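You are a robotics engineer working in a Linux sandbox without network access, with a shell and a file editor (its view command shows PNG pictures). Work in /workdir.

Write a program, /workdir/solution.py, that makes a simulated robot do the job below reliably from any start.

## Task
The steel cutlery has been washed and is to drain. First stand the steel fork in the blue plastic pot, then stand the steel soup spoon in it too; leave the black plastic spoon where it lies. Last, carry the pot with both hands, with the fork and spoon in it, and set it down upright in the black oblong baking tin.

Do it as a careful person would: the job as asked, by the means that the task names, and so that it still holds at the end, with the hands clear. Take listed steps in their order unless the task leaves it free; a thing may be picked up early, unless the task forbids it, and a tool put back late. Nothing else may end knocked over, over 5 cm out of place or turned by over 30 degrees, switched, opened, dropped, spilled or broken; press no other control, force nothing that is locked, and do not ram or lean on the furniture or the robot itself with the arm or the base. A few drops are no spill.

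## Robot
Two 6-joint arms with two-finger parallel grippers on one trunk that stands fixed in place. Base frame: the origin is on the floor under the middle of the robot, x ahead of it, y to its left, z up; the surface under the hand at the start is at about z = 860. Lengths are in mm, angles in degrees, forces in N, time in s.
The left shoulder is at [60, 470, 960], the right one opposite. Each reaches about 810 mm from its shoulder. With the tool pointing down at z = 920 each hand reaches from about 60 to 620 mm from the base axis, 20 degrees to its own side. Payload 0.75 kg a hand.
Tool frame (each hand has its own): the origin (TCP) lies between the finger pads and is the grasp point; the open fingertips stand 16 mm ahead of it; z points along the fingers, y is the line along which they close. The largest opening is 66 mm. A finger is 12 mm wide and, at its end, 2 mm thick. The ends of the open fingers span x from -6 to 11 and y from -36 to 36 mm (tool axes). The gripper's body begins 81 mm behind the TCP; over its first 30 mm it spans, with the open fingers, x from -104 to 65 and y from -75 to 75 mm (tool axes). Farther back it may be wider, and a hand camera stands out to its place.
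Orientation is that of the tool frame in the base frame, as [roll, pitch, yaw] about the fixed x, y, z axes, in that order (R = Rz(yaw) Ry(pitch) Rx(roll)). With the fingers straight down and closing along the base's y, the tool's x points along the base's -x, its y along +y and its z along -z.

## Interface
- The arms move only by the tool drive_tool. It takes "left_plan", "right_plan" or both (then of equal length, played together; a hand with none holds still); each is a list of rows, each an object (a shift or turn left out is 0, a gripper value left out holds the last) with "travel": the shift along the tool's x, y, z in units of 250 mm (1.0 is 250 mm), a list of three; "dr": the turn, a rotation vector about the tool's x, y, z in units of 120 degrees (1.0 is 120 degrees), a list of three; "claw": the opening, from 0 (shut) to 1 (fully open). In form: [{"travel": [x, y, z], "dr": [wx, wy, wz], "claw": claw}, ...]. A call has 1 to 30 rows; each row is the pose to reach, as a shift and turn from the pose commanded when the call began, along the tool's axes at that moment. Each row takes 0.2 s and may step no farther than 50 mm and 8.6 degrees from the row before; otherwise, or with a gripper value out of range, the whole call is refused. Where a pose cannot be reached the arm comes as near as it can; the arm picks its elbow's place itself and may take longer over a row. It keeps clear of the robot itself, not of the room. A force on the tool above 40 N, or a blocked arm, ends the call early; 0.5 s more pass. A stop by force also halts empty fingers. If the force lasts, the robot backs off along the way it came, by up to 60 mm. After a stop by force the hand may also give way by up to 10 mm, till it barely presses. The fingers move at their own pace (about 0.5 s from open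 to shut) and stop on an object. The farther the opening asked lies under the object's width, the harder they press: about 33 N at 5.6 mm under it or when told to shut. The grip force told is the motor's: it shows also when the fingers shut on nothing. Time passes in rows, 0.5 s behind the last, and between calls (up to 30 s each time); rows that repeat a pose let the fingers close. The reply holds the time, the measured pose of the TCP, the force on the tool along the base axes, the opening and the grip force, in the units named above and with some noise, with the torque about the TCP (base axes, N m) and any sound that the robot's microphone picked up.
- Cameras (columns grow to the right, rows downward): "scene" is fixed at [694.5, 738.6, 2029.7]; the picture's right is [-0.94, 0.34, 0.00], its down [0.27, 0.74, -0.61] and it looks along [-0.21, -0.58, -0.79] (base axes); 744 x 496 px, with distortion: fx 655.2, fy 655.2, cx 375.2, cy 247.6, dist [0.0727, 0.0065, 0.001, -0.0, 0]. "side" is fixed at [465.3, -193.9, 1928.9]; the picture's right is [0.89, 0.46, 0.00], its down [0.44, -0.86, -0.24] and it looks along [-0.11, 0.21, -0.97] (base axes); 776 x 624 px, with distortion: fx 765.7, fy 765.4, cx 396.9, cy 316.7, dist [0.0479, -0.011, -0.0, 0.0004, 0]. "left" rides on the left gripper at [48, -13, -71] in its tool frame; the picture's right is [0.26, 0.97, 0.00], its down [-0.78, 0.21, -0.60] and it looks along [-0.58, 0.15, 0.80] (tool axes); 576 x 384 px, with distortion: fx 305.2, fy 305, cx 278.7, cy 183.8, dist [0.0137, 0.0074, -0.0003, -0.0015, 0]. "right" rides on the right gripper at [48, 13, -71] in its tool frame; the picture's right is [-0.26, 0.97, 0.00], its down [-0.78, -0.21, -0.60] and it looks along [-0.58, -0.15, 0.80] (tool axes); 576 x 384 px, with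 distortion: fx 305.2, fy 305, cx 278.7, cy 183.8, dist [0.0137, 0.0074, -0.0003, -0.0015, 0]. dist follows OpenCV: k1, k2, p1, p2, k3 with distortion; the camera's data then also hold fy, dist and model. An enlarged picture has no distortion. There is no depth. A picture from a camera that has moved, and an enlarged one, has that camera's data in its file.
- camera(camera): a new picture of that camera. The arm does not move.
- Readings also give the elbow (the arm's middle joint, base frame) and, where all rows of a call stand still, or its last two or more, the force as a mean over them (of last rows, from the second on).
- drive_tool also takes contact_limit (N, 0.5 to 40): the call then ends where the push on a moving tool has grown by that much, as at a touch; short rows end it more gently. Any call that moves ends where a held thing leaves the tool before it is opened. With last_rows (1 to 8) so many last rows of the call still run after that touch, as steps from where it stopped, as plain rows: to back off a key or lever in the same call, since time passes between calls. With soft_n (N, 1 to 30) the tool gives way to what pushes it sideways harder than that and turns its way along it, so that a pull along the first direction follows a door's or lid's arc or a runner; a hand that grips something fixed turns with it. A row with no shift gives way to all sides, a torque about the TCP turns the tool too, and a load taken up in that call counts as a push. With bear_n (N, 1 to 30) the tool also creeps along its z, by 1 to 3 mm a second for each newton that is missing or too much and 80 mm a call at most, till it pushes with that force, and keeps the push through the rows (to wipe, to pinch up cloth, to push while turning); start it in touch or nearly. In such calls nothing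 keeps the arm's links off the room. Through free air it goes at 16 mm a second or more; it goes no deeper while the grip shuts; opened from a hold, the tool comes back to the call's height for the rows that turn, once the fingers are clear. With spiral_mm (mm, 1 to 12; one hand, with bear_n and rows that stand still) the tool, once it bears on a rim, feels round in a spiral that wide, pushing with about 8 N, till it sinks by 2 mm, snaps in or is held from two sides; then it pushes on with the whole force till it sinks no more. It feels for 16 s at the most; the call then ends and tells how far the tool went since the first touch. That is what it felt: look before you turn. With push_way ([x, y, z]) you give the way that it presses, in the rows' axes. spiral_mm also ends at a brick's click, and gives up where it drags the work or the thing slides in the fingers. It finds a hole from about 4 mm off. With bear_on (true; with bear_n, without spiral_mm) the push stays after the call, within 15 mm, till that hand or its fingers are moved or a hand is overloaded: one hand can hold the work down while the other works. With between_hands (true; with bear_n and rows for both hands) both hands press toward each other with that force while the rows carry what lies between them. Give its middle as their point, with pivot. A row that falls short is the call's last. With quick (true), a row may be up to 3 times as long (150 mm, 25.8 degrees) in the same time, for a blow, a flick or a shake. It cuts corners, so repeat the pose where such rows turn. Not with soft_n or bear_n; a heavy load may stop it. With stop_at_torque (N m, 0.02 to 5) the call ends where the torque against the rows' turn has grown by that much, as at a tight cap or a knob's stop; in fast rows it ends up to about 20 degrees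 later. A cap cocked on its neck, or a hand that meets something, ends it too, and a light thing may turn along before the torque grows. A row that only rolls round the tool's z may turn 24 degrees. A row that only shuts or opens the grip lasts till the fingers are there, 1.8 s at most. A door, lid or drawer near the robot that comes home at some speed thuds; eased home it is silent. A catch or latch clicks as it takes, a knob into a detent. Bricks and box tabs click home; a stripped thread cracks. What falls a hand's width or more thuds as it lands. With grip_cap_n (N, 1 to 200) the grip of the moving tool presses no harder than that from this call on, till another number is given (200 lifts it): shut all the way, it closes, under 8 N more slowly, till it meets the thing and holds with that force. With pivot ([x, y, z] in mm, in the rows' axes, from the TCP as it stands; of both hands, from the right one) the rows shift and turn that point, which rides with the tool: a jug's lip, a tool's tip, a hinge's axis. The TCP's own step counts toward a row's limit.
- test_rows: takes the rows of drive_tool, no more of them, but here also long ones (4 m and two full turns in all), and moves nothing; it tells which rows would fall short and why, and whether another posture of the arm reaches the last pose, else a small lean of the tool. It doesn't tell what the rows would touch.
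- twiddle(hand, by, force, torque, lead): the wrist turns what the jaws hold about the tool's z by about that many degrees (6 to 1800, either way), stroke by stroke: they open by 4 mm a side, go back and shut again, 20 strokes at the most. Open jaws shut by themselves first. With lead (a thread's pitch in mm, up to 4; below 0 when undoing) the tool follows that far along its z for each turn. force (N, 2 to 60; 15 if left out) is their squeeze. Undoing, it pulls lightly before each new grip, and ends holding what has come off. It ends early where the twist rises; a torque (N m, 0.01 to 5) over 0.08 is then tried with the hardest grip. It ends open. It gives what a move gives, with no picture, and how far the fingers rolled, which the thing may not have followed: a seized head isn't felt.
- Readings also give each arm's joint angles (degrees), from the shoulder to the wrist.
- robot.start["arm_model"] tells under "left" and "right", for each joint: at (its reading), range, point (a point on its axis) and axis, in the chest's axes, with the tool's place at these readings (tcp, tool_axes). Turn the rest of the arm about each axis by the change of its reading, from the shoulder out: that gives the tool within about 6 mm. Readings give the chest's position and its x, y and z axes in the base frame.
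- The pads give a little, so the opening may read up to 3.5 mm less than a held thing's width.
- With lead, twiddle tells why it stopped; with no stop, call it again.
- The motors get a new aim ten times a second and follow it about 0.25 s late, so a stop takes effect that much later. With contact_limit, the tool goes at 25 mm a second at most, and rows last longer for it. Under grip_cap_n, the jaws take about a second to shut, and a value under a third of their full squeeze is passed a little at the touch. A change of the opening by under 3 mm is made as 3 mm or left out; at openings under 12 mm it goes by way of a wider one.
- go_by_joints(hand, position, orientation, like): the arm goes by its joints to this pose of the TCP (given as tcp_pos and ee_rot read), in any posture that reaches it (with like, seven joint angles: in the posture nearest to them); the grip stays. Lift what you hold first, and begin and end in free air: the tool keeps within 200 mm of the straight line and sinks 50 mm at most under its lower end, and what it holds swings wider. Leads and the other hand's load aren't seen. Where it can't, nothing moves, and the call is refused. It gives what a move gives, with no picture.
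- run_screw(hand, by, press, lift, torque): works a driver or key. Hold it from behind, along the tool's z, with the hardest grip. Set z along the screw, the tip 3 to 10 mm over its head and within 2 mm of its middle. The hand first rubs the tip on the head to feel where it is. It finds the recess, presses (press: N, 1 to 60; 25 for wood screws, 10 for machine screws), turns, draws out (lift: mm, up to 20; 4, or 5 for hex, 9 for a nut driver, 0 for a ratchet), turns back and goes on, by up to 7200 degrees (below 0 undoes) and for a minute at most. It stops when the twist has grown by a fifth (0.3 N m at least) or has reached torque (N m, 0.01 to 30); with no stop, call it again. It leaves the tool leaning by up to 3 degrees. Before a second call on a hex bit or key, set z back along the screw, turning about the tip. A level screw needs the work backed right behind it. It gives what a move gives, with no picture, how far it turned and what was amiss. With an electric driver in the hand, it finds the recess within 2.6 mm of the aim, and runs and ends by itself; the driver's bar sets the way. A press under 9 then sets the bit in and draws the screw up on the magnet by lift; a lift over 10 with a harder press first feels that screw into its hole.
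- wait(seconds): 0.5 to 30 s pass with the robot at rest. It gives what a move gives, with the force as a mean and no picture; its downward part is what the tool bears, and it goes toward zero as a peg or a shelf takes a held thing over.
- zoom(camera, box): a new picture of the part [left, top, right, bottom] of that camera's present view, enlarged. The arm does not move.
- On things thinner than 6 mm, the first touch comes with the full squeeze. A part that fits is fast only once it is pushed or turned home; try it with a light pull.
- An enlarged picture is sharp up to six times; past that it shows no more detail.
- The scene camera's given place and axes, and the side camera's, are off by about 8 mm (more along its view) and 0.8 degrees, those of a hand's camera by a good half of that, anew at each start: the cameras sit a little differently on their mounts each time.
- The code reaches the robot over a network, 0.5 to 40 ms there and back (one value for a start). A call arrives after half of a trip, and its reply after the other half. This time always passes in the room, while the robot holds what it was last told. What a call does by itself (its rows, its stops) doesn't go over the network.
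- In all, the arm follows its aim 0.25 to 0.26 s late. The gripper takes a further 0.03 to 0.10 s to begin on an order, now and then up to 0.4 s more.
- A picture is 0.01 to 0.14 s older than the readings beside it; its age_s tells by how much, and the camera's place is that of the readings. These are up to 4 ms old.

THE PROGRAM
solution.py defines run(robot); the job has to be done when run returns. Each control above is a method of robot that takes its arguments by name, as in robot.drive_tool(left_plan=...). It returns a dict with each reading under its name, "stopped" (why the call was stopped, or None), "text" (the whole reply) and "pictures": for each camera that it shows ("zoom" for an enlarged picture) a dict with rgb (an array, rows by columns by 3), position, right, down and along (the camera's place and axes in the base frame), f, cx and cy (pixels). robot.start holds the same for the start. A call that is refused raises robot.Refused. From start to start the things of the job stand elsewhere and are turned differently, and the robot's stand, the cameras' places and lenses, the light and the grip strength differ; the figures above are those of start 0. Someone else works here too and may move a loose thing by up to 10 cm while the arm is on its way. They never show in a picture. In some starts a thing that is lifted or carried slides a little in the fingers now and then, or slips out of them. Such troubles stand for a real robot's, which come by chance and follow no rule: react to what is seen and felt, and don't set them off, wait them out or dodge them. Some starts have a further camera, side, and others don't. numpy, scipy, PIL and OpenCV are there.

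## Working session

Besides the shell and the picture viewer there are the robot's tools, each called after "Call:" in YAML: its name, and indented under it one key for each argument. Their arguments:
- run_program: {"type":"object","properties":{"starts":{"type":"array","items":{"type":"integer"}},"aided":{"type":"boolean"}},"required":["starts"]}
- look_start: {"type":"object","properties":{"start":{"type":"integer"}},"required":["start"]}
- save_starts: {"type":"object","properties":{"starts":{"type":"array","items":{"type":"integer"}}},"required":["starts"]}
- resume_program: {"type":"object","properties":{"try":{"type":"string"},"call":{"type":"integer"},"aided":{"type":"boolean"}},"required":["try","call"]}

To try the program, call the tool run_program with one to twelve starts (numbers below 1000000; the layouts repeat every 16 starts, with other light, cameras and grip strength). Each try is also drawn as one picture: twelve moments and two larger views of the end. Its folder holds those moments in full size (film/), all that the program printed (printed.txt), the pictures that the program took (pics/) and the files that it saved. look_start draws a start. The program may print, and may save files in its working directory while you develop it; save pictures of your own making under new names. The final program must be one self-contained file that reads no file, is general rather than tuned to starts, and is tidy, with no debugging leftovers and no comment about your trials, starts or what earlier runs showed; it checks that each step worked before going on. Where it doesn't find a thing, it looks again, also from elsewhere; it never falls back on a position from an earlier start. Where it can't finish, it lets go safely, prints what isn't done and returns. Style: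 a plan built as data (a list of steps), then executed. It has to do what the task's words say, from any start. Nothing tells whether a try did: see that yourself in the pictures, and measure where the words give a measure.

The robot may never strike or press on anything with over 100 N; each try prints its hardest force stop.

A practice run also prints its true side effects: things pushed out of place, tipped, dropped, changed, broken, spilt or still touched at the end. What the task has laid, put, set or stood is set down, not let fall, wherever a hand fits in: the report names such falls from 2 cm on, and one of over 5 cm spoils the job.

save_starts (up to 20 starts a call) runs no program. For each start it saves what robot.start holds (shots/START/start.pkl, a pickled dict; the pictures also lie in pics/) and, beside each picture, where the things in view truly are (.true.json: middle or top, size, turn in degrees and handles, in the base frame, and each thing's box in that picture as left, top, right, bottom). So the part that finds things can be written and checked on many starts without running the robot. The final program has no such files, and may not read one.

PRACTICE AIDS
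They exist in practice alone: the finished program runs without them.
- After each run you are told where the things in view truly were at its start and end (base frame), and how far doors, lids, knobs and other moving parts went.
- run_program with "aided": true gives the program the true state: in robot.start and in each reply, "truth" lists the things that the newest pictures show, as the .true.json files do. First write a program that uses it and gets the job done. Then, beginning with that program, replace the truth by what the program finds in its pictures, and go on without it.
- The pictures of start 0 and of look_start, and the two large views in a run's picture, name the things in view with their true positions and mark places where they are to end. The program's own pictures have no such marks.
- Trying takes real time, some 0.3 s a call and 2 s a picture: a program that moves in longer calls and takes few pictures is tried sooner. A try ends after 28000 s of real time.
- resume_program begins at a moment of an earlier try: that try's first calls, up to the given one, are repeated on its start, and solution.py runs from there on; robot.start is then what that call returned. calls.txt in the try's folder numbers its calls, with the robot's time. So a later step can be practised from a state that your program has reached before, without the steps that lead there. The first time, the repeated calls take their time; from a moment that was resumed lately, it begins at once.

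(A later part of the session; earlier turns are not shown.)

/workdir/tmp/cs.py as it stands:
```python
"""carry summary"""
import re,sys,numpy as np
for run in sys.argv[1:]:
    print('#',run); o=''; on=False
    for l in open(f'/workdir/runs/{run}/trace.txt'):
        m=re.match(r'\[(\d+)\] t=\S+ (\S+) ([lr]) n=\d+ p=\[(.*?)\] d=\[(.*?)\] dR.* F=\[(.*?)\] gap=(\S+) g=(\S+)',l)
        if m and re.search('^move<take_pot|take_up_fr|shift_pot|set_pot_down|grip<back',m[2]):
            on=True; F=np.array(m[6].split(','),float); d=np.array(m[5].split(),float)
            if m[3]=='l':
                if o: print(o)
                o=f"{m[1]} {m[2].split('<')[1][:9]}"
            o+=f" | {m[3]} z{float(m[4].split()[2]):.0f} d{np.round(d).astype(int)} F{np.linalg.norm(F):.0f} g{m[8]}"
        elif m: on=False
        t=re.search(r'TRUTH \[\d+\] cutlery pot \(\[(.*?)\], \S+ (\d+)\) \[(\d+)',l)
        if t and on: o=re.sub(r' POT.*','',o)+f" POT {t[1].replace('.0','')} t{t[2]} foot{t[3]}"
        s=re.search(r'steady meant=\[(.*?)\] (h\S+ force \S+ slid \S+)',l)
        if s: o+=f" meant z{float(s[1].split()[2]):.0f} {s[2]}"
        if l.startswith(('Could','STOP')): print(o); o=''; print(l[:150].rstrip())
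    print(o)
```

View /workdir/tmp/a.png

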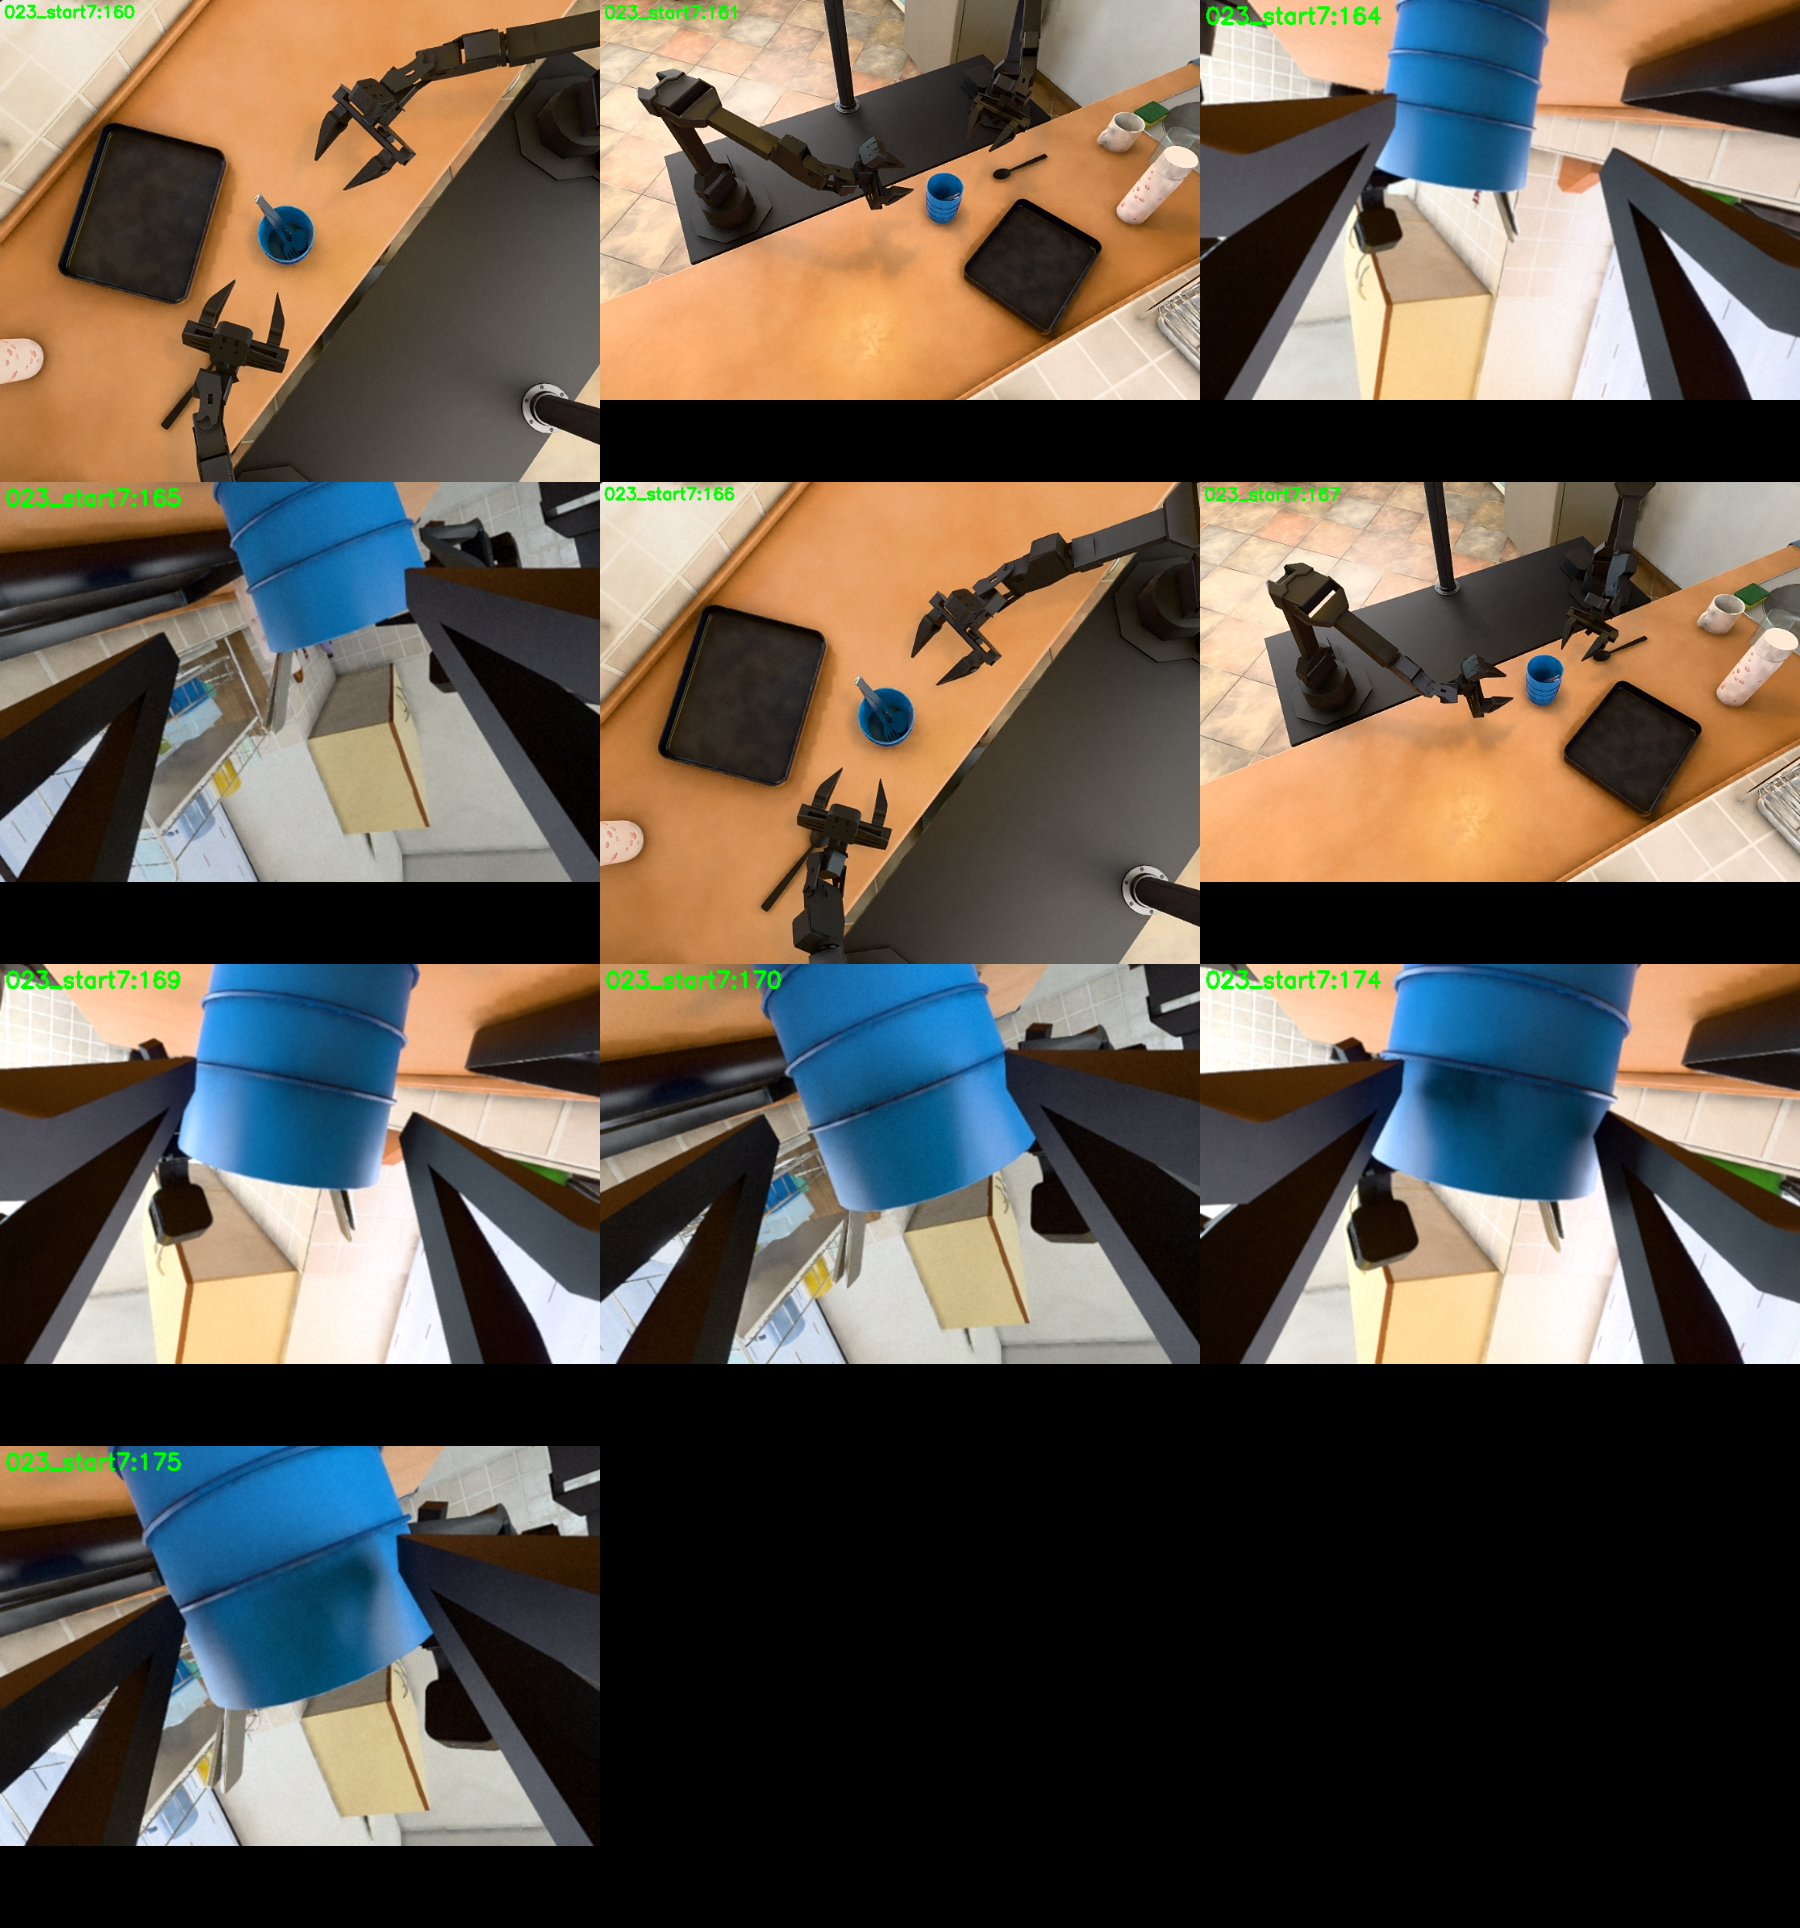

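View /workdir/runs/018_start7/film.png

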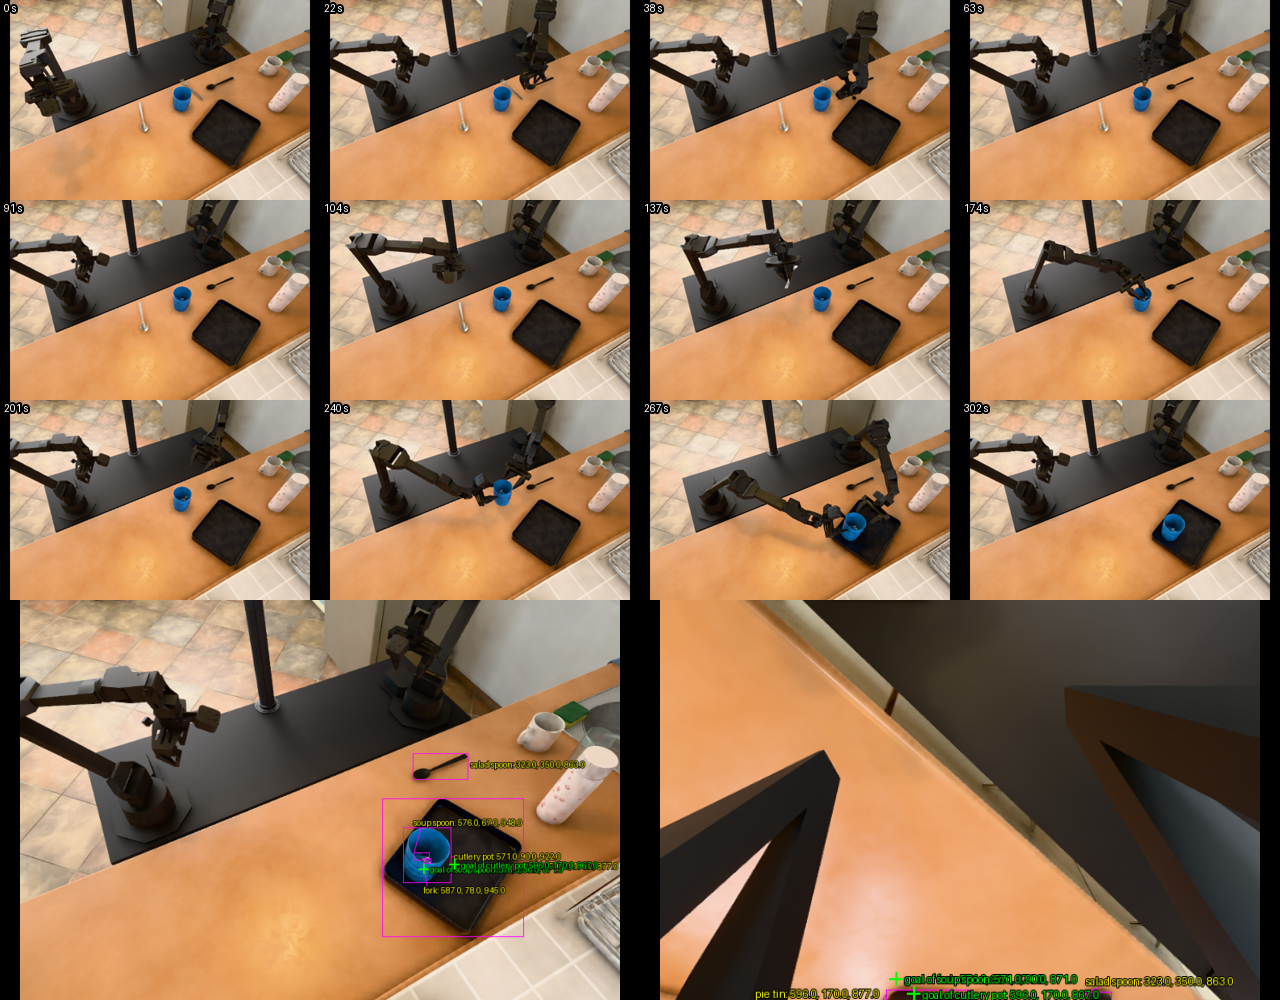

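```bash
cd /workdir && python3 tmp/cs.py 018_start7 019_start7 018_start14 019_start24 2>&1 | grep -v '^$' | cut -c1-190
```

```text
# 018_start7
167 take_pot | l z957 d[ 1  3 -2] F17 g2.0 | r z938 d[ 3 -3 -2] F18 g1.9
168 take_pot | l z957 d[ 2  0 -2] F19 g3.4 | r z938 d[ 2  0 -1] F19 g3.3
169 take_pot | l z957 d[ 2  0 -2] F19 g4.1 | r z938 d[ 2  0 -2] F18 g3.7
170 take_pot | l z957 d[ 2  0 -2] F17 g3.8 | r z938 d[ 2  0 -2] F17 g3.2
171 shift_pot | l z971 d[-1 -1  4] F15 g2.4 | r z938 d[-1  1 -9] F16 g2.6 POT 352, 55, 925 t13 foot858 meant z868 h0 force 12.0 slid -0.9
174 shift_pot | l z975 d[-2 -2  5] F16 g4.0 | r z945 d[ -2   0 -14] F19 g4.0 POT 351, 56, 934 t17 foot865 meant z875 h0 force 12.0 slid -4.4
177 shift_pot | l z978 d[0 0 0] F17 g2.9 | r z970 d[ 2 -2 -7] F18 g3.1 POT 356, 49, 947 t1 foot888 meant z888 h0 force 12.0 slid -4.3
180 shift_pot | l z987 d[ 0  0 -4] F17 g3.3 | r z986 d[ 2 -1 -4] F16 g3.2 POT 354, 49, 957 t2 foot897 meant z902 h0 force 12.0 slid -2.2
183 shift_pot | l z1003 d[-2  0 -2] F15 g3.8 | r z997 d[ 0 -1 -6] F14 g3.8 POT 351, 52, 971 t4 foot909 meant z915 h0 force 12.0 slid -2.2
186 shift_pot | l z1001 d[-3  1 -2] F22 g2.8 | r z1007 d[-2  1  2] F24 g3.6 POT 376, 53, 973 t5 foot910 meant z915 h-2 force 12.0 slid -0.2
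189 shift_pot | l z1000 d[-3  1 -4] F23 g3.5 | r z1004 d[-1  0  0] F23 g4.1 POT 401, 59, 971 t2 foot911 meant z915 h-3 force 12.0 slid -0.5
192 shift_pot | l z1001 d[-1  1 -4] F23 g3.8 | r z1004 d[0 1 0] F25 g4.0 POT 426, 64, 971 t2 foot912 meant z915 h-5 force 12.0 slid -0.8
195 shift_pot | l z1002 d[-1  1 -2] F20 g2.9 | r z1004 d[-1  0 -2] F25 g4.0 POT 450, 69, 972 t4 foot910 meant z915 h-7 force 12.0 slid -0.1
198 shift_pot | l z1000 d[-2 -1 -3] F22 g2.5 | r z1006 d[-2  0 -1] F26 g3.0 POT 474, 72, 972 t1 foot913 meant z915 h-8 force 12.0 slid -0.7
201 shift_pot | l z999 d[-2 -1 -3] F23 g3.0 | r z1006 d[-2  0 -1] F27 g2.6 POT 499, 77, 971 t2 foot911 meant z915 h-10 force 12.0 slid -0.6
204 shift_pot | l z997 d[-1 -1 -4] F24 g3.2 | r z1007 d[-1  0 -1] F29 g3.1 POT 524, 81, 970 t1 foot911 meant z915 h-12 force 12.0 slid -1.1
207 shift_pot | l z996 d[-1  0 -4] F24 g2.5 | r z1008 d[-1  0 -2] F30 g3.3 POT 547, 86, 970 t1 foot911 meant z915 h-13 force 12.0 slid -1.3
210 shift_pot | l z995 d[-1 -1 -4] F25 g3.1 | r z1009 d[-2  0 -1] F33 g3.0 POT 571, 89, 969 t2 foot910 meant z915 h-15 force 12.0 slid -0.8
214 shift_pot | l z989 d[-1 -1 -2] F10 g2.8 | r z1006 d[-1  0  2] F10 g4.2 POT 571, 89, 964 t1 foot905 meant z908 h-15 force 10.3 slid -0.8
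217 shift_pot | l z977 d[ 0 -1 -5] F12 g3.7 | r z1000 d[-1  0  5] F11 g3.1 POT 571, 86, 955 t8 foot890 meant z900 h-15 force 12.0 slid 0.1
221 shift_pot | l z968 d[ 0  0 -6] F13 g4.5 | r z987 d[0 0 4] F12 g3.6 POT 572, 88, 945 t6 foot881 meant z890 h-15 force 12.0 slid -0.8
224 shift_pot | l z959 d[ 1  1 -6] F14 g4.0 | r z975 d[1 0 3] F11 g3.7 POT 572, 89, 934 t4 foot873
228 shift_pot | l z956 d[ 0  1 -6] F14 g4.3 | r z970 d[1 0 3] F12 g4.3 POT 572, 90, 931 t3 foot870 meant z876 h-15 force 12.0 slid -1.2
231 shift_pot | l z954 d[ 0  1 -5] F15 g4.3 | r z963 d[0 1 1] F11 g4.6 POT 571, 91, 927 t0 foot869 meant z872 h-15 force 12.0 slid -1.7
234 shift_pot | l z951 d[ 0  1 -3] F14 g4.1 | r z959 d[0 0 0] F9 g4.4 POT 571, 92, 924 t2 foot864 meant z868 h-15 force 12.0 slid -1.9
237 shift_pot | l z948 d[ 0  0 -1] F14 g4.1 | r z958 d[0 0 1] F10 g3.9 POT 571, 91, 922 t0 foot864 meant z864 h-15 force 12.0 slid -2.4
240 shift_pot | l z946 d[0 0 2] F13 g3.4 | r z953 d[0 0 1] F17 g3.4 POT 572, 90, 922 t0 foot864 meant z860 h-15 force 12.0 slid -5.9
243 back_away | l z942 d[ 0  0 -1] F8 g0.1 | r z950 d[ 0 -1 -2] F3 g0.0
# 019_start7
162 take_pot | l z954 d[ 1  2 -3] F17 g1.9 | r z937 d[ 2 -3 -3] F18 g1.2
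163 take_pot | l z954 d[ 1  0 -3] F20 g3.6 | r z937 d[ 2  0 -3] F19 g3.9
164 take_pot | l z954 d[ 1  0 -3] F19 g3.9 | r z937 d[ 1  0 -3] F19 g3.9
165 take_pot | l z954 d[ 2  0 -3] F18 g4.1 | r z937 d[ 2  0 -3] F18 g4.4
166 take_up_f | l z963 d[ 0 -2  4] F11 g3.6 | r z937 d[ 0  0 -6] F15 g3.6
167 take_up_f | l z965 d[-1 -2  6] F11 g3.0 | r z936 d[-1  0 -8] F17 g3.5
168 take_up_f | l z965 d[-1 -3  6] F11 g3.4 | r z936 d[ -1   0 -11] F18 g3.6
169 take_up_f | l z966 d[-1 -3  6] F10 g3.9 | r z938 d[ -1   0 -12] F17 g3.5
170 take_up_f | l z966 d[-1 -3  7] F10 g4.1 | r z941 d[ -1  -1 -12] F16 g3.6
171 shift_pot | l z968 d[-1 -1  1] F16 g3.2 | r z949 d[  0  -1 -10] F18 g3.5 POT 351, 50, 935 t7 foot871 meant z867 h0 force 12.0 slid -8.0
174 shift_pot | l z969 d[ 0 -2  0] F8 g3.9 | r z956 d[  1  -2 -10] F18 g3.8 POT 353, 49, 938 t3 foot878 meant z876 h0 force 12.0 slid -7.6
177 shift_pot | l z978 d[ 0 -1  1] F11 g3.2 | r z971 d[ 2 -1 -5] F16 g2.7 POT 353, 50, 949 t1 foot890 meant z888 h0 force 12.0 slid -6.8
180 shift_pot | l z982 d[-1  0 -8] F18 g2.6 | r z989 d[1 1 0] F15 g2.7 POT 353, 47, 958 t9 foot891 meant z903 h0 force 12.0 slid -3.2
183 shift_pot | l z1005 d[-1  1  0] F15 g4.5 | r z994 d[ 0  0 -6] F14 g4.2 POT 350, 53, 973 t7 foot909 meant z915 h0 force 12.0 slid -5.0
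186 shift_pot | l z1004 d[-1  1  2] F11 g3.5 | r z997 d[ 0  0 -5] F14 g4.0 POT 350, 51, 973 t3 foot913 meant z915 h0 force 12.0 slid -5.3
189 shift_pot | l z996 d[-2  0 -4] F22 g3.0 | r z1004 d[-1  1  2] F23 g3.7 POT 376, 51, 972 t8 foot907 meant z915 h-2 force 12.0 slid -3.2
192 shift_pot | l z998 d[-1  0 -5] F24 g3.9 | r z1000 d[0 0 0] F24 g3.3 POT 402, 57, 972 t2 foot912 meant z915 h-3 force 12.0 slid -4.6
195 shift_pot | l z1000 d[ 0  1 -2] F23 g4.5 | r z998 d[ 1  0 -2] F27 g4.8 POT 425, 66, 972 t4 foot911 meant z915 h-5 force 12.0 slid -4.8
198 shift_pot | l z998 d[-2 -1 -2] F22 g3.0 | r z999 d[-1 -1 -2] F26 g3.6 POT 447, 68, 972 t2 foot912 meant z915 h-7 force 12.0 slid -5.3
201 shift_pot | l z997 d[-2  0 -2] F22 g3.5 | r z999 d[-2  0 -3] F27 g3.7 POT 473, 75, 971 t2 foot911 meant z915 h-8 force 12.0 slid -5.2
204 shift_pot | l z996 d[-2 -1 -2] F23 g3.1 | r z1001 d[-2  0 -3] F28 g3.5 POT 497, 77, 971 t2 foot912 meant z915 h-10 force 12.0 slid -5.4
207 shift_pot | l z994 d[-2 -1 -3] F24 g2.7 | r z1004 d[-2 -1  0] F28 g3.3 POT 522, 81, 971 t1 foot913 meant z915 h-12 force 12.0 slid -5.1
210 shift_pot | l z994 d[-2  0 -3] F22 g2.7 | r z1000 d[-3  0 -4] F22 g3.6 POT 546, 88, 969 t3 foot909 meant z915 h-13 force 12.0 slid -4.8
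213 shift_pot | l z995 d[-1 -1 -1] F25 g4.2 | r z1002 d[-2  0 -3] F35 g4.2 POT 573, 92, 970 t4 foot908
217 shift_pot | l z987 d[-5 -9  0] F5 g0.2 | r z996 d[-3  3 -4] F10 g0.2 POT 577, 100, 922 t0 foot864
220 back_away | l z986 d[-1 -1 -2] F6 g0.0 | r z994 d[-1  0 -6] F21 g0.1
Could not set the pot down in the tin: the pot is no longer between the hands.
# 018_start14
170 take_pot | l z966 d[1 1 0] F16 g1.5 | r z940 d[ 3 -3 -1] F15 g0.7
171 take_pot | l z966 d[ 1 -1  0] F15 g3.6 | r z940 d[ 2  0 -1] F16 g3.6
172 take_pot | l z966 d[ 2 -1  0] F15 g4.0 | r z940 d[ 2 -1 -1] F20 g3.4
173 take_pot | l z966 d[ 2 -1  0] F13 g4.0 | r z940 d[ 2 -1 -1] F17 g4.3
174 shift_pot | l z974 d[-2 -2  0] F12 g3.3 | r z942 d[ 0 -1 -7] F16 g5.3 POT 390, 52, 924 t9 foot859 meant z868 h0 force 12.0 slid -1.7
177 shift_pot | l z980 d[-3 -2  1] F11 g4.1 | r z948 d[ -1  -2 -11] F18 g5.3 POT 389, 52, 929 t9 foot864 meant z875 h0 force 12.0 slid -2.0
180 shift_pot | l z990 d[-3 -2 -1] F13 g4.3 | r z967 d[  0  -2 -10] F16 g5.8 POT 387, 50, 943 t1 foot884 meant z888 h0 force 12.0 slid -3.0
183 shift_pot | l z998 d[-2 -1 -6] F15 g2.6 | r z987 d[ 1 -1 -4] F14 g6.0 POT 386, 47, 957 t7 foot893 meant z902 h0 force 12.0 slid -3.1
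186 shift_pot | l z1015 d[-2 -1 -4] F14 g3.3 | r z996 d[ 0 -1 -5] F13 g5.9 POT 386, 51, 969 t2 foot909 meant z915 h0 force 12.0 slid -3.3
189 shift_pot | l z1017 d[-3 -1 -1] F21 g3.4 | r z998 d[-1  0 -4] F25 g5.8 POT 410, 52, 970 t3 foot909 meant z915 h0 force 12.0 slid -2.8
192 shift_pot | l z1013 d[-3 -1 -2] F20 g4.6 | r z997 d[ 0  0 -5] F27 g5.5 POT 435, 51, 967 t1 foot908 meant z915 h0 force 12.0 slid -3.4
195 shift_pot | l z1013 d[-3 -1 -2] F22 g4.6 | r z998 d[-1 -1 -4] F26 g6.0 POT 458, 49, 967 t1 foot908 meant z915 h0 force 12.0 slid -3.5
198 shift_pot | l z1011 d[-3 -2 -2] F22 g4.4 | r z999 d[-1 -1 -3] F27 g6.2 POT 483, 49, 966 t2 foot906 meant z915 h0 force 12.0 slid -3.3
201 shift_pot | l z1010 d[-3 -2 -3] F24 g3.8 | r z999 d[-1 -1 -3] F27 g5.7 POT 507, 50, 964 t2 foot904 meant z915 h0 force 12.0 slid -3.4
204 shift_pot | l z1010 d[-3 -1 -3] F26 g4.4 | r z998 d[-1  0 -3] F29 g6.1 POT 532, 51, 963 t1 foot905 meant z915 h0 force 12.0 slid -3.5
208 shift_pot | l z1004 d[-1  0 -1] F13 g4.6 | r z990 d[ 0  0 -4] F11 g6.1 POT 534, 52, 957 t2 foot897 meant z908 h0 force 12.0 slid -3.9
211 shift_pot | l z994 d[ 0  0 -2] F13 g4.6 | r z986 d[ 0  1 -1] F12 g6.5 POT 533, 49, 950 t4 foot889
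215 shift_pot | l z982 d[ 0  1 -4] F13 g3.9 | r z977 d[0 1 2] F12 g6.1 POT 532, 48, 941 t7 foot877 meant z890 h0 force 12.0 slid -4.0
218 shift_pot | l z972 d[ 0  2 -5] F14 g3.8 | r z964 d[-1  1  1] F11 g6.2 POT 532, 49, 930 t5 foot868 meant z880 h0 force 12.0 slid -4.1
222 shift_pot | l z972 d[ 0  2 -3] F14 g4.1 | r z956 d[-1  2 -2] F10 g6.7 POT 532, 52, 926 t2 foot867 meant z876 h0 force 12.0 slid -4.2
225 shift_pot | l z968 d[ 0  2 -2] F20 g4.7 | r z953 d[-1  1 -2] F13 g6.7 POT 532, 51, 922 t1 foot864 meant z872 h0 force 12.0 slid -4.0
228 shift_pot | l z967 d[0 1 1] F15 g4.4 | r z952 d[-1  1  1] F11 g6.5 POT 532, 50, 922 t1 foot864 meant z868 h0 force 12.0 slid -4.4
231 shift_pot | l z960 d[0 1 0] F13 g3.7 | r z951 d[0 1 5] F12 g6.9 POT 533, 50, 922 t0 foot864 meant z864 h0 force 12.0 slid -7.5
234 shift_pot | l z954 d[0 0 2] F13 g3.4 | r z947 d[0 2 8] F22 g8.0 POT 533, 51, 922 t0 foot864 meant z860 h0 force 12.0 slid -12.1
237 back_away | l z949 d[-1  1 -4] F4 g0.0 | r z939 d[0 1 0] F5 g0.1
# 019_start24
170 take_pot | l z950 d[ 1  2 -1] F15 g0.3 | r z957 d[ 0 -1 -1] F17 g1.1
171 take_pot | l z950 d[1 0 0] F20 g3.2 | r z957 d[ 1  1 -1] F18 g4.2
172 take_pot | l z950 d[ 2  0 -1] F19 g3.5 | r z958 d[ 1  0 -1] F21 g4.1
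173 take_pot | l z950 d[ 2  0 -1] F18 g3.3 | r z958 d[ 2  0 -1] F20 g4.3
174 take_up_f | l z951 d[ 1  0 -2] F15 g2.8 | r z958 d[ 1  0 -3] F15 g3.9
175 take_up_f | l z951 d[ 0  0 -5] F15 g3.6 | r z960 d[ 0  1 -4] F16 g3.6
176 take_up_f | l z952 d[ 1  0 -6] F16 g3.9 | r z961 d[ 1  1 -3] F15 g3.4
177 shift_pot | l z960 d[ 0  0 -5] F15 g3.4 | r z967 d[ 0  1 -3] F15 g3.1 POT 389, 50, 927 t1 foot869 meant z867 h0 force 12.0 slid -0.4
180 shift_pot | l z969 d[ 0  0 -4] F15 g3.6 | r z975 d[ 0  1 -3] F15 g3.0 POT 388, 51, 935 t1 foot876 meant z876 h0 force 12.0 slid -0.5
183 shift_pot | l z981 d[-2 -1 -1] F12 g18.4 | r z986 d[-2  1 -3] F13 g3.2 POT 386, 52, 946 t2 foot887 meant z888 h0 force 12.0 slid -0.0
186 shift_pot | l z992 d[-2 -1 -3] F16 g18.1 | r z997 d[-2  1 -7] F16 g4.0 POT 387, 52, 957 t1 foot898 meant z903 h0 force 12.0 slid -0.2
189 shift_pot | l z1003 d[ 0 -1 -4] F14 g18.0 | r z1015 d[-1  0 -3] F12 g3.7 POT 388, 48, 970 t4 foot909 meant z915 h0 force 12.0 slid -0.2
192 shift_pot | l z1003 d[ 0 -1 -5] F16 g17.9 | r z1015 d[-1  0 -1] F20 g3.9 POT 388, 48, 971 t5 foot909 meant z915 h0 force 12.0 slid -0.0
STOP time: 229.9 | left_tcp_pos: [406.1, 103.9, 1003.1] | left_ee_rot: [179.6, 64.1, 90.0] | left_contact_force: [-1.4, 3.1, -0.4] | left_wrist_torque
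195 shift_pot | l z1003 d[0 0 1] F3 g5.9 | r z1016 d[0 0 0] F4 g1.4 POT 408, 60, 967 t6 foot904 meant z915 h0 force 12.0 slid 4.3
Could not set the pot down in the tin: stopped in row 4 (left hand): the held thing left the tool; the commanded pose is now the measured one.
198 shift_pot | l z1013 d[-3 -1  5] F21 g4.8 | r z1033 d[-4  2 15] F26 g4.0 POT 416, 50, 989 t14 foot921 meant z915 h0 force 12.0 slid -3.0
201 shift_pot | l z1005 d[-2 -1  3] F24 g5.1 | r z1028 d[-3  0 18] F26 g4.6 POT 443, 56, 983 t17 foot913 meant z915 h0 force 12.0 slid -2.9
204 shift_pot | l z1003 d[-1  0  3] F23 g5.4 | r z1021 d[-2  0 18] F28 g5.2 POT 471, 68, 977 t11 foot910 meant z915 h0 force 12.0 slid -2.5
207 shift_pot | l z1011 d[-2 -2 12] F21 g25.8 | r z1005 d[-2 -1  8] F26 g2.8 POT 497, 84, 973 t11 foot905 meant z915 h0 force 12.0 slid -3.4
210 shift_pot | l z1010 d[-1 -3 17] F21 g24.4 | r z1000 d[-1 -2  1] F34 g3.8 POT 524, 93, 970 t15 foot900 meant z915 h0 force 12.0 slid -3.8
213 shift_pot | l z993 d[0 0 6] F23 g12.4 | r z1021 d[-3  2 18] F29 g3.7 POT 549, 89, 967 t15 foot899 meant z915 h0 force 9.4 slid 1.2
217 shift_pot | l z987 d[0 0 2] F23 g12.0 | r z1014 d[-1  2 21] F11 g4.9 POT 551, 88, 960 t15 foot892 meant z908 h0 force 11.4 slid 1.4
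220 shift_pot | l z982 d[1 1 2] F15 g12.8 | r z1008 d[ 1  1 25] F14 g4.8 POT 551, 89, 954 t13 foot887
224 shift_pot | l z975 d[1 2 2] F17 g12.9 | r z990 d[ 2  0 20] F15 g4.6 POT 551, 95, 941 t2 foot881 meant z890 h0 force 12.0 slid 0.7
227 shift_pot | l z976 d[ 0 -2 12] F16 g11.7 | r z969 d[ 2 -2 10] F10 g3.0 POT 550, 102, 934 t16 foot864 meant z880 h0 force 12.0 slid 0.2
231 shift_pot | l z971 d[ 1 -2 16] F17 g10.9 | r z966 d[ 2 -2  6] F15 g3.6 POT 550, 100, 930 t14 foot861 meant z876 h0 force 12.0 slid -0.3
234 shift_pot | l z960 d[ 2 -1 13] F16 g10.8 | r z967 d[ 2 -2  6] F13 g6.2 POT 550, 94, 924 t2 foot864 meant z872 h0 force 12.0 slid -0.5
237 shift_pot | l z956 d[ 2 -1 15] F16 g10.6 | r z967 d[ 2 -2  9] F25 g4.8 POT 549, 93, 923 t2 foot863 meant z868 h0 force 12.0 slid -0.8
240 shift_pot | l z955 d[ 3 -1 19] F16 g11.0 | r z968 d[ 3 -2 14] F14 g5.3 POT 550, 93, 923 t2 foot863 meant z864 h0 force 12.0 slid -0.8
243 shift_pot | l z954 d[ 4 -2 25] F19 g11.7 | r z967 d[ 4 -2 20] F16 g6.0 meant z860 h0 force 12.0 slid -1.2
246 shift_pot | l z944 d[ 5 -2 23] F17 g4.1 | r z962 d[ 5 -2 24] F13 g4.3 POT 549, 94, 922 t1 foot863 meant z856 h0 force 12.0 slid -6.2
249 back_away | l z934 d[ 1 -3 13] F5 g0.1 | r z954 d[ 2  0 15] F5 g0.0
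```

```bash
cd /workdir && python3 tmp/cs.py 023_start40 023_start3 2>&1 | grep -v '^$' | grep -v 'cannot find the pot' | cut -c1-190; cat runs/023_start3/printed.txt | cut -c1-250
```

```text
# 023_start40
173 take_pot | l z948 d[ 2  2 -2] F15 g1.8 | r z962 d[ 1 -1  0] F17 g1.6
174 take_pot | l z949 d[ 1  0 -1] F26 g5.1 | r z962 d[1 1 0] F23 g4.1
175 take_pot | l z949 d[ 2  0 -1] F25 g5.0 | r z962 d[1 1 0] F23 g4.6
176 take_pot | l z949 d[ 2  0 -1] F25 g5.4 | r z962 d[2 0 0] F27 g4.4
177 take_up_f | l z949 d[ 2  0 -3] F19 g5.5 | r z965 d[1 1 0] F14 g4.9
178 take_up_f | l z949 d[ 1  1 -6] F20 g5.3 | r z967 d[1 1 2] F14 g5.5
179 take_up_f | l z950 d[ 1  1 -7] F22 g5.2 | r z968 d[1 2 4] F14 g4.9
180 shift_pot | l z957 d[-1  1 -7] F22 g3.1 | r z971 d[-1  1  0] F18 g5.7 POT 388, 50, 926 t1 foot867 meant z867 h0 force 17.0 slid 0.4
183 shift_pot | l z971 d[ 0  0 -2] F19 g5.0 | r z975 d[-1  2 -4] F16 g17.3 POT 388, 53, 934 t7 foot870 meant z876 h0 force 17.0 slid 1.9
186 shift_pot | l z984 d[ 0 -1  2] F18 g4.0 | r z982 d[ -2   0 -11] F20 g17.8 POT 388, 55, 943 t13 foot876 meant z888 h0 force 17.0 slid 2.4
189 shift_pot | l z992 d[-1  0 -2] F20 g7.1 | r z1008 d[-2  0 -5] F18 g17.3 POT 387, 44, 963 t7 foot899 meant z903 h0 force 17.0 slid -1.1
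192 shift_pot | l z994 d[ -3  -2 -11] F19 g4.5 | r z1030 d[-6  4  8] F12 g15.8 POT 384, 38, 976 t22 foot903 meant z915 h0 force 17.0 slid -0.6
195 shift_pot | l z996 d[ -3   1 -14] F29 g6.3 | r z1030 d[-4  3 14] F27 g14.7 POT 413, 50, 975 t20 foot903 meant z915 h-2 force 17.0 slid -0.2
198 shift_pot | l z999 d[ -1   4 -14] F30 g10.1 | r z1020 d[-1  2 10] F31 g15.2 POT 444, 66, 968 t6 foot906 meant z915 h-5 force 17.0 slid 1.6
201 shift_pot | l z1021 d[-5 -5  6] F22 g4.8 | r z993 d[ -4   0 -15] F30 g14.0 POT 466, 85, 963 t25 foot889 meant z915 h-8 force 15.7 slid 4.9
204 shift_pot | l z1023 d[-3 -5  9] F23 g6.0 | r z996 d[ -3  -1 -19] F33 g14.2 POT 496, 89, 964 t25 foot891 meant z915 h-10 force 15.9 slid 15.2
207 shift_pot | l z1018 d[0 0 8] F23 g6.1 | r z1003 d[ -1  -2 -18] F34 g13.7 POT 524, 94, 969 t22 foot896 meant z915 h-12 force 12.8 slid 6.0
210 shift_pot | l z995 d[-2 -1 -9] F22 g4.4 | r z1038 d[-5  4  9] F28 g9.2 POT 536, 76, 979 t27 foot904 meant z915 h-15 force 12.0 slid 3.0
214 shift_pot | l z983 d[ -5  -1 -17] F28 g5.3 | r z1033 d[-6  6 18] F30 g8.2 POT 540, 74, 973 t35 foot895 meant z908 h-15 force 17.0 slid 3.4
217 shift_pot | l z975 d[ -4   2 -24] F32 g5.6 | r z1024 d[-4  4 24] F30 g9.0 POT 545, 75, 965 t35 foot887 meant z900 h-15 force 17.0 slid 3.3
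221 shift_pot | l z970 d[  0   6 -26] F29 g7.4 | r z1008 d[ 0  1 25] F23 g9.5 POT 550, 85, 950 t24 foot876 meant z890 h-15 force 17.0 slid 0.1
224 shift_pot | l z989 d[-1  2  0] F16 g5.6 | r z964 d[ 2 -2 -2] F14 g11.2 POT 552, 117, 935 t41 foot859
STOP time: 261.1 | left_tcp_pos: [537.5, 127.8, 1001.6] | left_ee_rot: [177.7, 65.6, 92.2] | left_contact_force: [-7.7, 5.0, -1.5] | left_wrist_torque
228 shift_pot | l z1002 d[1 0 0] F9 g1.9 | r z950 d[1 0 0] F2 g12.9 POT 552, 118, 933 t42 foot856 meant z876 h-15 force 17.0 slid 1.7
Could not set the pot down in the tin: stopped in row 1 (right hand): the held thing left the tool; the commanded pose is now the measured one.
 POT 552, 118, 933 t42 foot856
232 shift_pot | l z998 d[ -9 -14  10] F16 g1.9 | r z938 d[ -6   4 -37] F31 g4.0 POT 545, 116, 931 t53 foot856 meant z884 h-15 force 17.0 slid 1.7
STOP time: 265.8 | left_tcp_pos: [514.6, 91.8, 1008.4] | left_ee_rot: [178.3, 66.1, 90.1] | left_contact_force: [-2.6, 1.6, -1.0] | left_wrist_torque:
235 shift_pot | l z1008 d[0 0 0] F3 g0.1 | r z956 d[1 0 0] F2 g0.1 POT 530, 137, 934 t38 foot856
238 back_away | l z1009 d[0 0 1] F1 g0.0 | r z956 d[0 0 0] F6 g0.5
Could not set the pot down in the tin: the pot is no longer between the hands.
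Could not see the pot stand in the tin: it stands elsewhere.
Could not take the pot in both hands: the pot is not before the left hand.
Could not take the pot in both hands: the pot is not before the left hand.
Could not take the pot in both hands: the pot is not before the left hand.
Could not take the pot in both hands: the pot is not before the left hand.
Could not take the pot in both hands: the pot is not before the left hand.
Could not take the pot in both hands: the pot is not before the left hand.
Could not take the pot in both hands: the pot is not before the left hand.
# 023_start3
STOP time: 144.6 | left_tcp_pos: [119.4, 332.1, 1074.3] | left_ee_rot: [179.9, 0.2, 113.1] | left_contact_force: [-1.5, -1.2, 2.9] | left_wrist_torque
Could not stand the spoon in the pot: stopped in row 5 (right hand): the held thing left the tool; the commanded pose is now the measured one.
Could not stand the spoon in the pot: the spoon is not in the hand.
193 take_pot | l z955 d[ 3  2 -3] F13 g0.8 | r z948 d[ 2 -2 -3] F14 g1.0
194 take_pot | l z956 d[ 2  0 -3] F23 g4.6 | r z949 d[ 2  0 -1] F18 g4.9
195 take_pot | l z956 d[ 2  0 -3] F22 g4.5 | r z949 d[ 2  0 -1] F24 g5.0
196 take_pot | l z956 d[ 2  0 -3] F23 g4.4 | r z949 d[ 2  0 -1] F23 g4.6
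197 take_up_f | l z955 d[ 2  0 -5] F21 g3.5 | r z951 d[ 2  0 -2] F17 g3.9
198 take_up_f | l z956 d[ 2  1 -7] F20 g4.1 | r z952 d[ 2  0 -1] F18 g4.1
199 take_up_f | l z960 d[ 2  1 -6] F19 g4.7 | r z952 d[ 2  1 -1] F18 g4.9
200 shift_pot | l z975 d[ 1 -1  3] F18 g3.3 | r z952 d[ 0 -1 -8] F21 g4.4 POT 313, -24, 931 t12 foot863 meant z867 h0 force 17.0 slid -1.2
203 shift_pot | l z978 d[ 1 -1  2] F19 g4.2 | r z960 d[  0  -2 -10] F23 g5.4 POT 311, -27, 936 t8 foot870 meant z876 h0 force 17.0 slid -2.0
206 shift_pot | l z975 d[  0   0 -10] F14 g6.3 | r z986 d[1 0 2] F18 g4.9 POT 314, -35, 947 t13 foot878 meant z888 h0 force 17.0 slid 0.6
209 shift_pot | l z990 d[  1   1 -14] F22 g6.3 | r z1000 d[1 0 4] F18 g4.4 POT 312, -33, 961 t12 foot893 meant z903 h0 force 17.0 slid 0.5
STOP time: 299.0 | left_tcp_pos: [274.3, 0.5, 1023.9] | left_ee_rot: [-179.0, 65.5, 111.4] | left_contact_force: [1.3, 1.5, -0.6] | left_wrist_torque:
212 shift_pot | l z1024 d[0 0 1] F2 g2.2 | r z1000 d[0 0 0] F4 g2.6 POT 310, -22, 968 t10 foot901 meant z915 h0 force 17.0 slid 6.9
Could not lift the pot: stopped in row 4 (left hand): the held thing left the tool; the commanded pose is now the measured one.
215 shift_pot | l z1021 d[2 0 2] F26 g4.2 | r z999 d[ -5   1 -10] F30 g4.0 POT 333, -18, 955 t10 foot888 meant z915 h0 force 17.0 slid 21.4
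218 shift_pot | l z1029 d[0 0 3] F26 g3.7 | r z1006 d[ -4   0 -10] F28 g2.7 POT 366, -20, 963 t14 foot891 meant z915 h0 force 16.7 slid 22.0
221 shift_pot | l z1034 d[0 0 3] F27 g3.5 | r z1012 d[ -3   1 -11] F29 g3.0 POT 393, -22, 969 t14 foot898 meant z915 h0 force 17.0 slid 21.9
224 shift_pot | l z1033 d[-20 -15   0] F14 g0.1 | r z1030 d[-16  14   0] F14 g0.1 POT 406, 3, 918 t0 foot860
227 back_away | l z1032 d[-2 -3 -2] F12 g0.2 | r z1029 d[-2  3 -1] F4 g0.0
Could not set the pot down in the tin: the pot is no longer between the hands.
Could not see the pot stand in the tin: it stands elsewhere.
260 take_pot | l z951 d[ 3  2 -1] F17 g1.5 | r z948 d[ 1 -2 -1] F18 g1.0
261 take_pot | l z951 d[ 2  0 -1] F24 g4.6 | r z949 d[2 1 0] F19 g4.6
262 take_pot | l z952 d[ 2  0 -1] F22 g4.6 | r z949 d[2 1 0] F19 g4.5
263 take_pot | l z952 d[ 2  0 -1] F23 g4.5 | r z949 d[2 0 0] F20 g4.5
264 take_up_f | l z952 d[ 2  0 -3] F18 g4.3 | r z949 d[ 2  1 -3] F18 g4.5
265 take_up_f | l z955 d[ 1  0 -3] F20 g4.3 | r z949 d[ 1  0 -5] F20 g4.2
266 take_up_f | l z955 d[ 1  0 -2] F18 g3.7 | r z951 d[ 1  0 -6] F21 g4.8
267 shift_pot | l z961 d[ 0  1 -4] F20 g3.9 | r z959 d[ 1  0 -5] F19 g4.0 POT 408, 2, 927 t1 foot868 meant z867 h0 force 17.0 slid 0.2
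270 shift_pot | l z968 d[ 1  1 -4] F19 g3.6 | r z968 d[ 1  0 -4] F19 g3.2 POT 407, 1, 935 t2 foot876 meant z876 h0 force 17.0 slid 0.4
273 shift_pot | l z980 d[ 1  1 -4] F20 g3.5 | r z979 d[ 1  0 -4] F19 g3.7 POT 406, 2, 946 t2 foot886 meant z888 h0 force 17.0 slid -0.8
276 shift_pot | l z1002 d[1 0 2] F17 g2.8 | r z989 d[ 0  0 -8] F18 g3.7 POT 403, 6, 963 t10 foot895 meant z903 h0 force 17.0 slid 0.6
279 shift_pot | l z1014 d[ 0 -1  6] F16 g3.6 | r z998 d[ -1   0 -14] F20 g3.5 POT 403, 6, 973 t12 foot903 meant z915 h0 force 17.0 slid 1.0
282 shift_pot | l z999 d[-2  0 -7] F28 g3.8 | r z1019 d[-1  1  4] F24 g4.1 POT 426, -12, 978 t16 foot906 meant z915 h0 force 17.0 slid -2.1
285 shift_pot | l z1002 d[-1  1 -6] F29 g5.4 | r z1013 d[-1  0  3] F27 g5.6 POT 453, -7, 977 t8 foot913 meant z915 h0 force 17.0 slid -4.8
288 shift_pot | l z1004 d[ 0  1 -2] F29 g5.3 | r z1007 d[-1  0 -2] F29 g5.2 POT 481, -5, 975 t4 foot913 meant z915 h0 force 17.0 slid -2.9
291 shift_pot | l z1005 d[0 0 0] F28 g4.4 | r z1004 d[-1  0 -4] F29 g4.5 POT 508, -8, 974 t4 foot913 meant z915 h0 force 17.0 slid -2.0
294 shift_pot | l z1001 d[ 0  0 -2] F30 g5.3 | r z1009 d[-1  0 -1] F29 g4.4 POT 534, -17, 975 t6 foot913 meant z915 h0 force 17.0 slid -2.9
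297 shift_pot | l z996 d[-1  0 -8] F33 g4.9 | r z1013 d[0 1 3] F29 g4.4 POT 560, -22, 975 t9 foot908 meant z915 h0 force 17.0 slid -2.1
300 shift_pot | l z1010 d[-1  0  5] F28 g2.9 | r z999 d[-2  0 -8] F30 g3.2 POT 588, -12, 975 t15 foot903
304 shift_pot | l z1005 d[ 0 -1 10] F19 g4.7 | r z995 d[ -2   1 -10] F15 g5.0 POT 584, -16, 972 t13 foot901 meant z908 h0 force 17.0 slid -2.3
307 shift_pot | l z979 d[-1  0 -3] F14 g6.8 | r z996 d[ 0 -1 -5] F17 g6.4 POT 585, -27, 959 t11 foot893 meant z900 h0 force 17.0 slid -4.2
311 shift_pot | l z964 d[ -2  -1 -10] F13 g6.3 | r z997 d[-1  3  8] F16 g5.3 POT 587, -31, 953 t21 foot876 meant z890 h0 force 17.0 slid -0.8
314 shift_pot | l z956 d[ -1   0 -14] F13 g7.1 | r z986 d[ 0  2 12] F19 g6.7 POT 588, -28, 943 t19 foot868 meant z880 h0 force 17.0 slid -1.2
318 shift_pot | l z953 d[  0   3 -17] F18 g7.5 | r z971 d[0 1 6] F19 g8.4 POT 587, -22, 934 t12 foot867 meant z876 h0 force 17.0 slid -3.9
321 shift_pot | l z954 d[  2   3 -16] F17 g7.5 | r z959 d[1 1 0] F14 g7.3 POT 586, -19, 929 t7 foot864 meant z872 h0 force 17.0 slid -4.9
324 back_away | l z956 d[  1   2 -14] F5 g0.1 | r z957 d[ 2 -2 -3] F2 g0.0
[99] STOP time: 144.6 | left_tcp_pos: [119.4, 332.1, 1074.3] | left_ee_rot: [179.9, 0.2, 113.1] | left_contact_force: [-1.5, -1.2, 2.9] | left_wrist_torque: [0.32, 0.1, 0.03] | left_finger_gap: 66.0 | left_gripper_force: 0.0 | left_joi
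[99] Could not stand the spoon in the pot: stopped in row 5 (right hand): the held thing left the tool; the commanded pose is now the measured one.
[100] Could not stand the spoon in the pot: the spoon is not in the hand.
[212] STOP time: 299.0 | left_tcp_pos: [274.3, 0.5, 1023.9] | left_ee_rot: [-179.0, 65.5, 111.4] | left_contact_force: [1.3, 1.5, -0.6] | left_wrist_torque: [-0.22, 0.1, -0.13] | left_finger_gap: 61.0 | left_gripper_force: 2.2 | left_jo
[214] Could not lift the pot: stopped in row 4 (left hand): the held thing left the tool; the commanded pose is now the measured one.
[228] Could not set the pot down in the tin: the pot is no longer between the hands.
[238] Could not see the pot stand in the tin: it stands elsewhere.
[335] The pot stands in the tin with the fork and the spoon in it.
```

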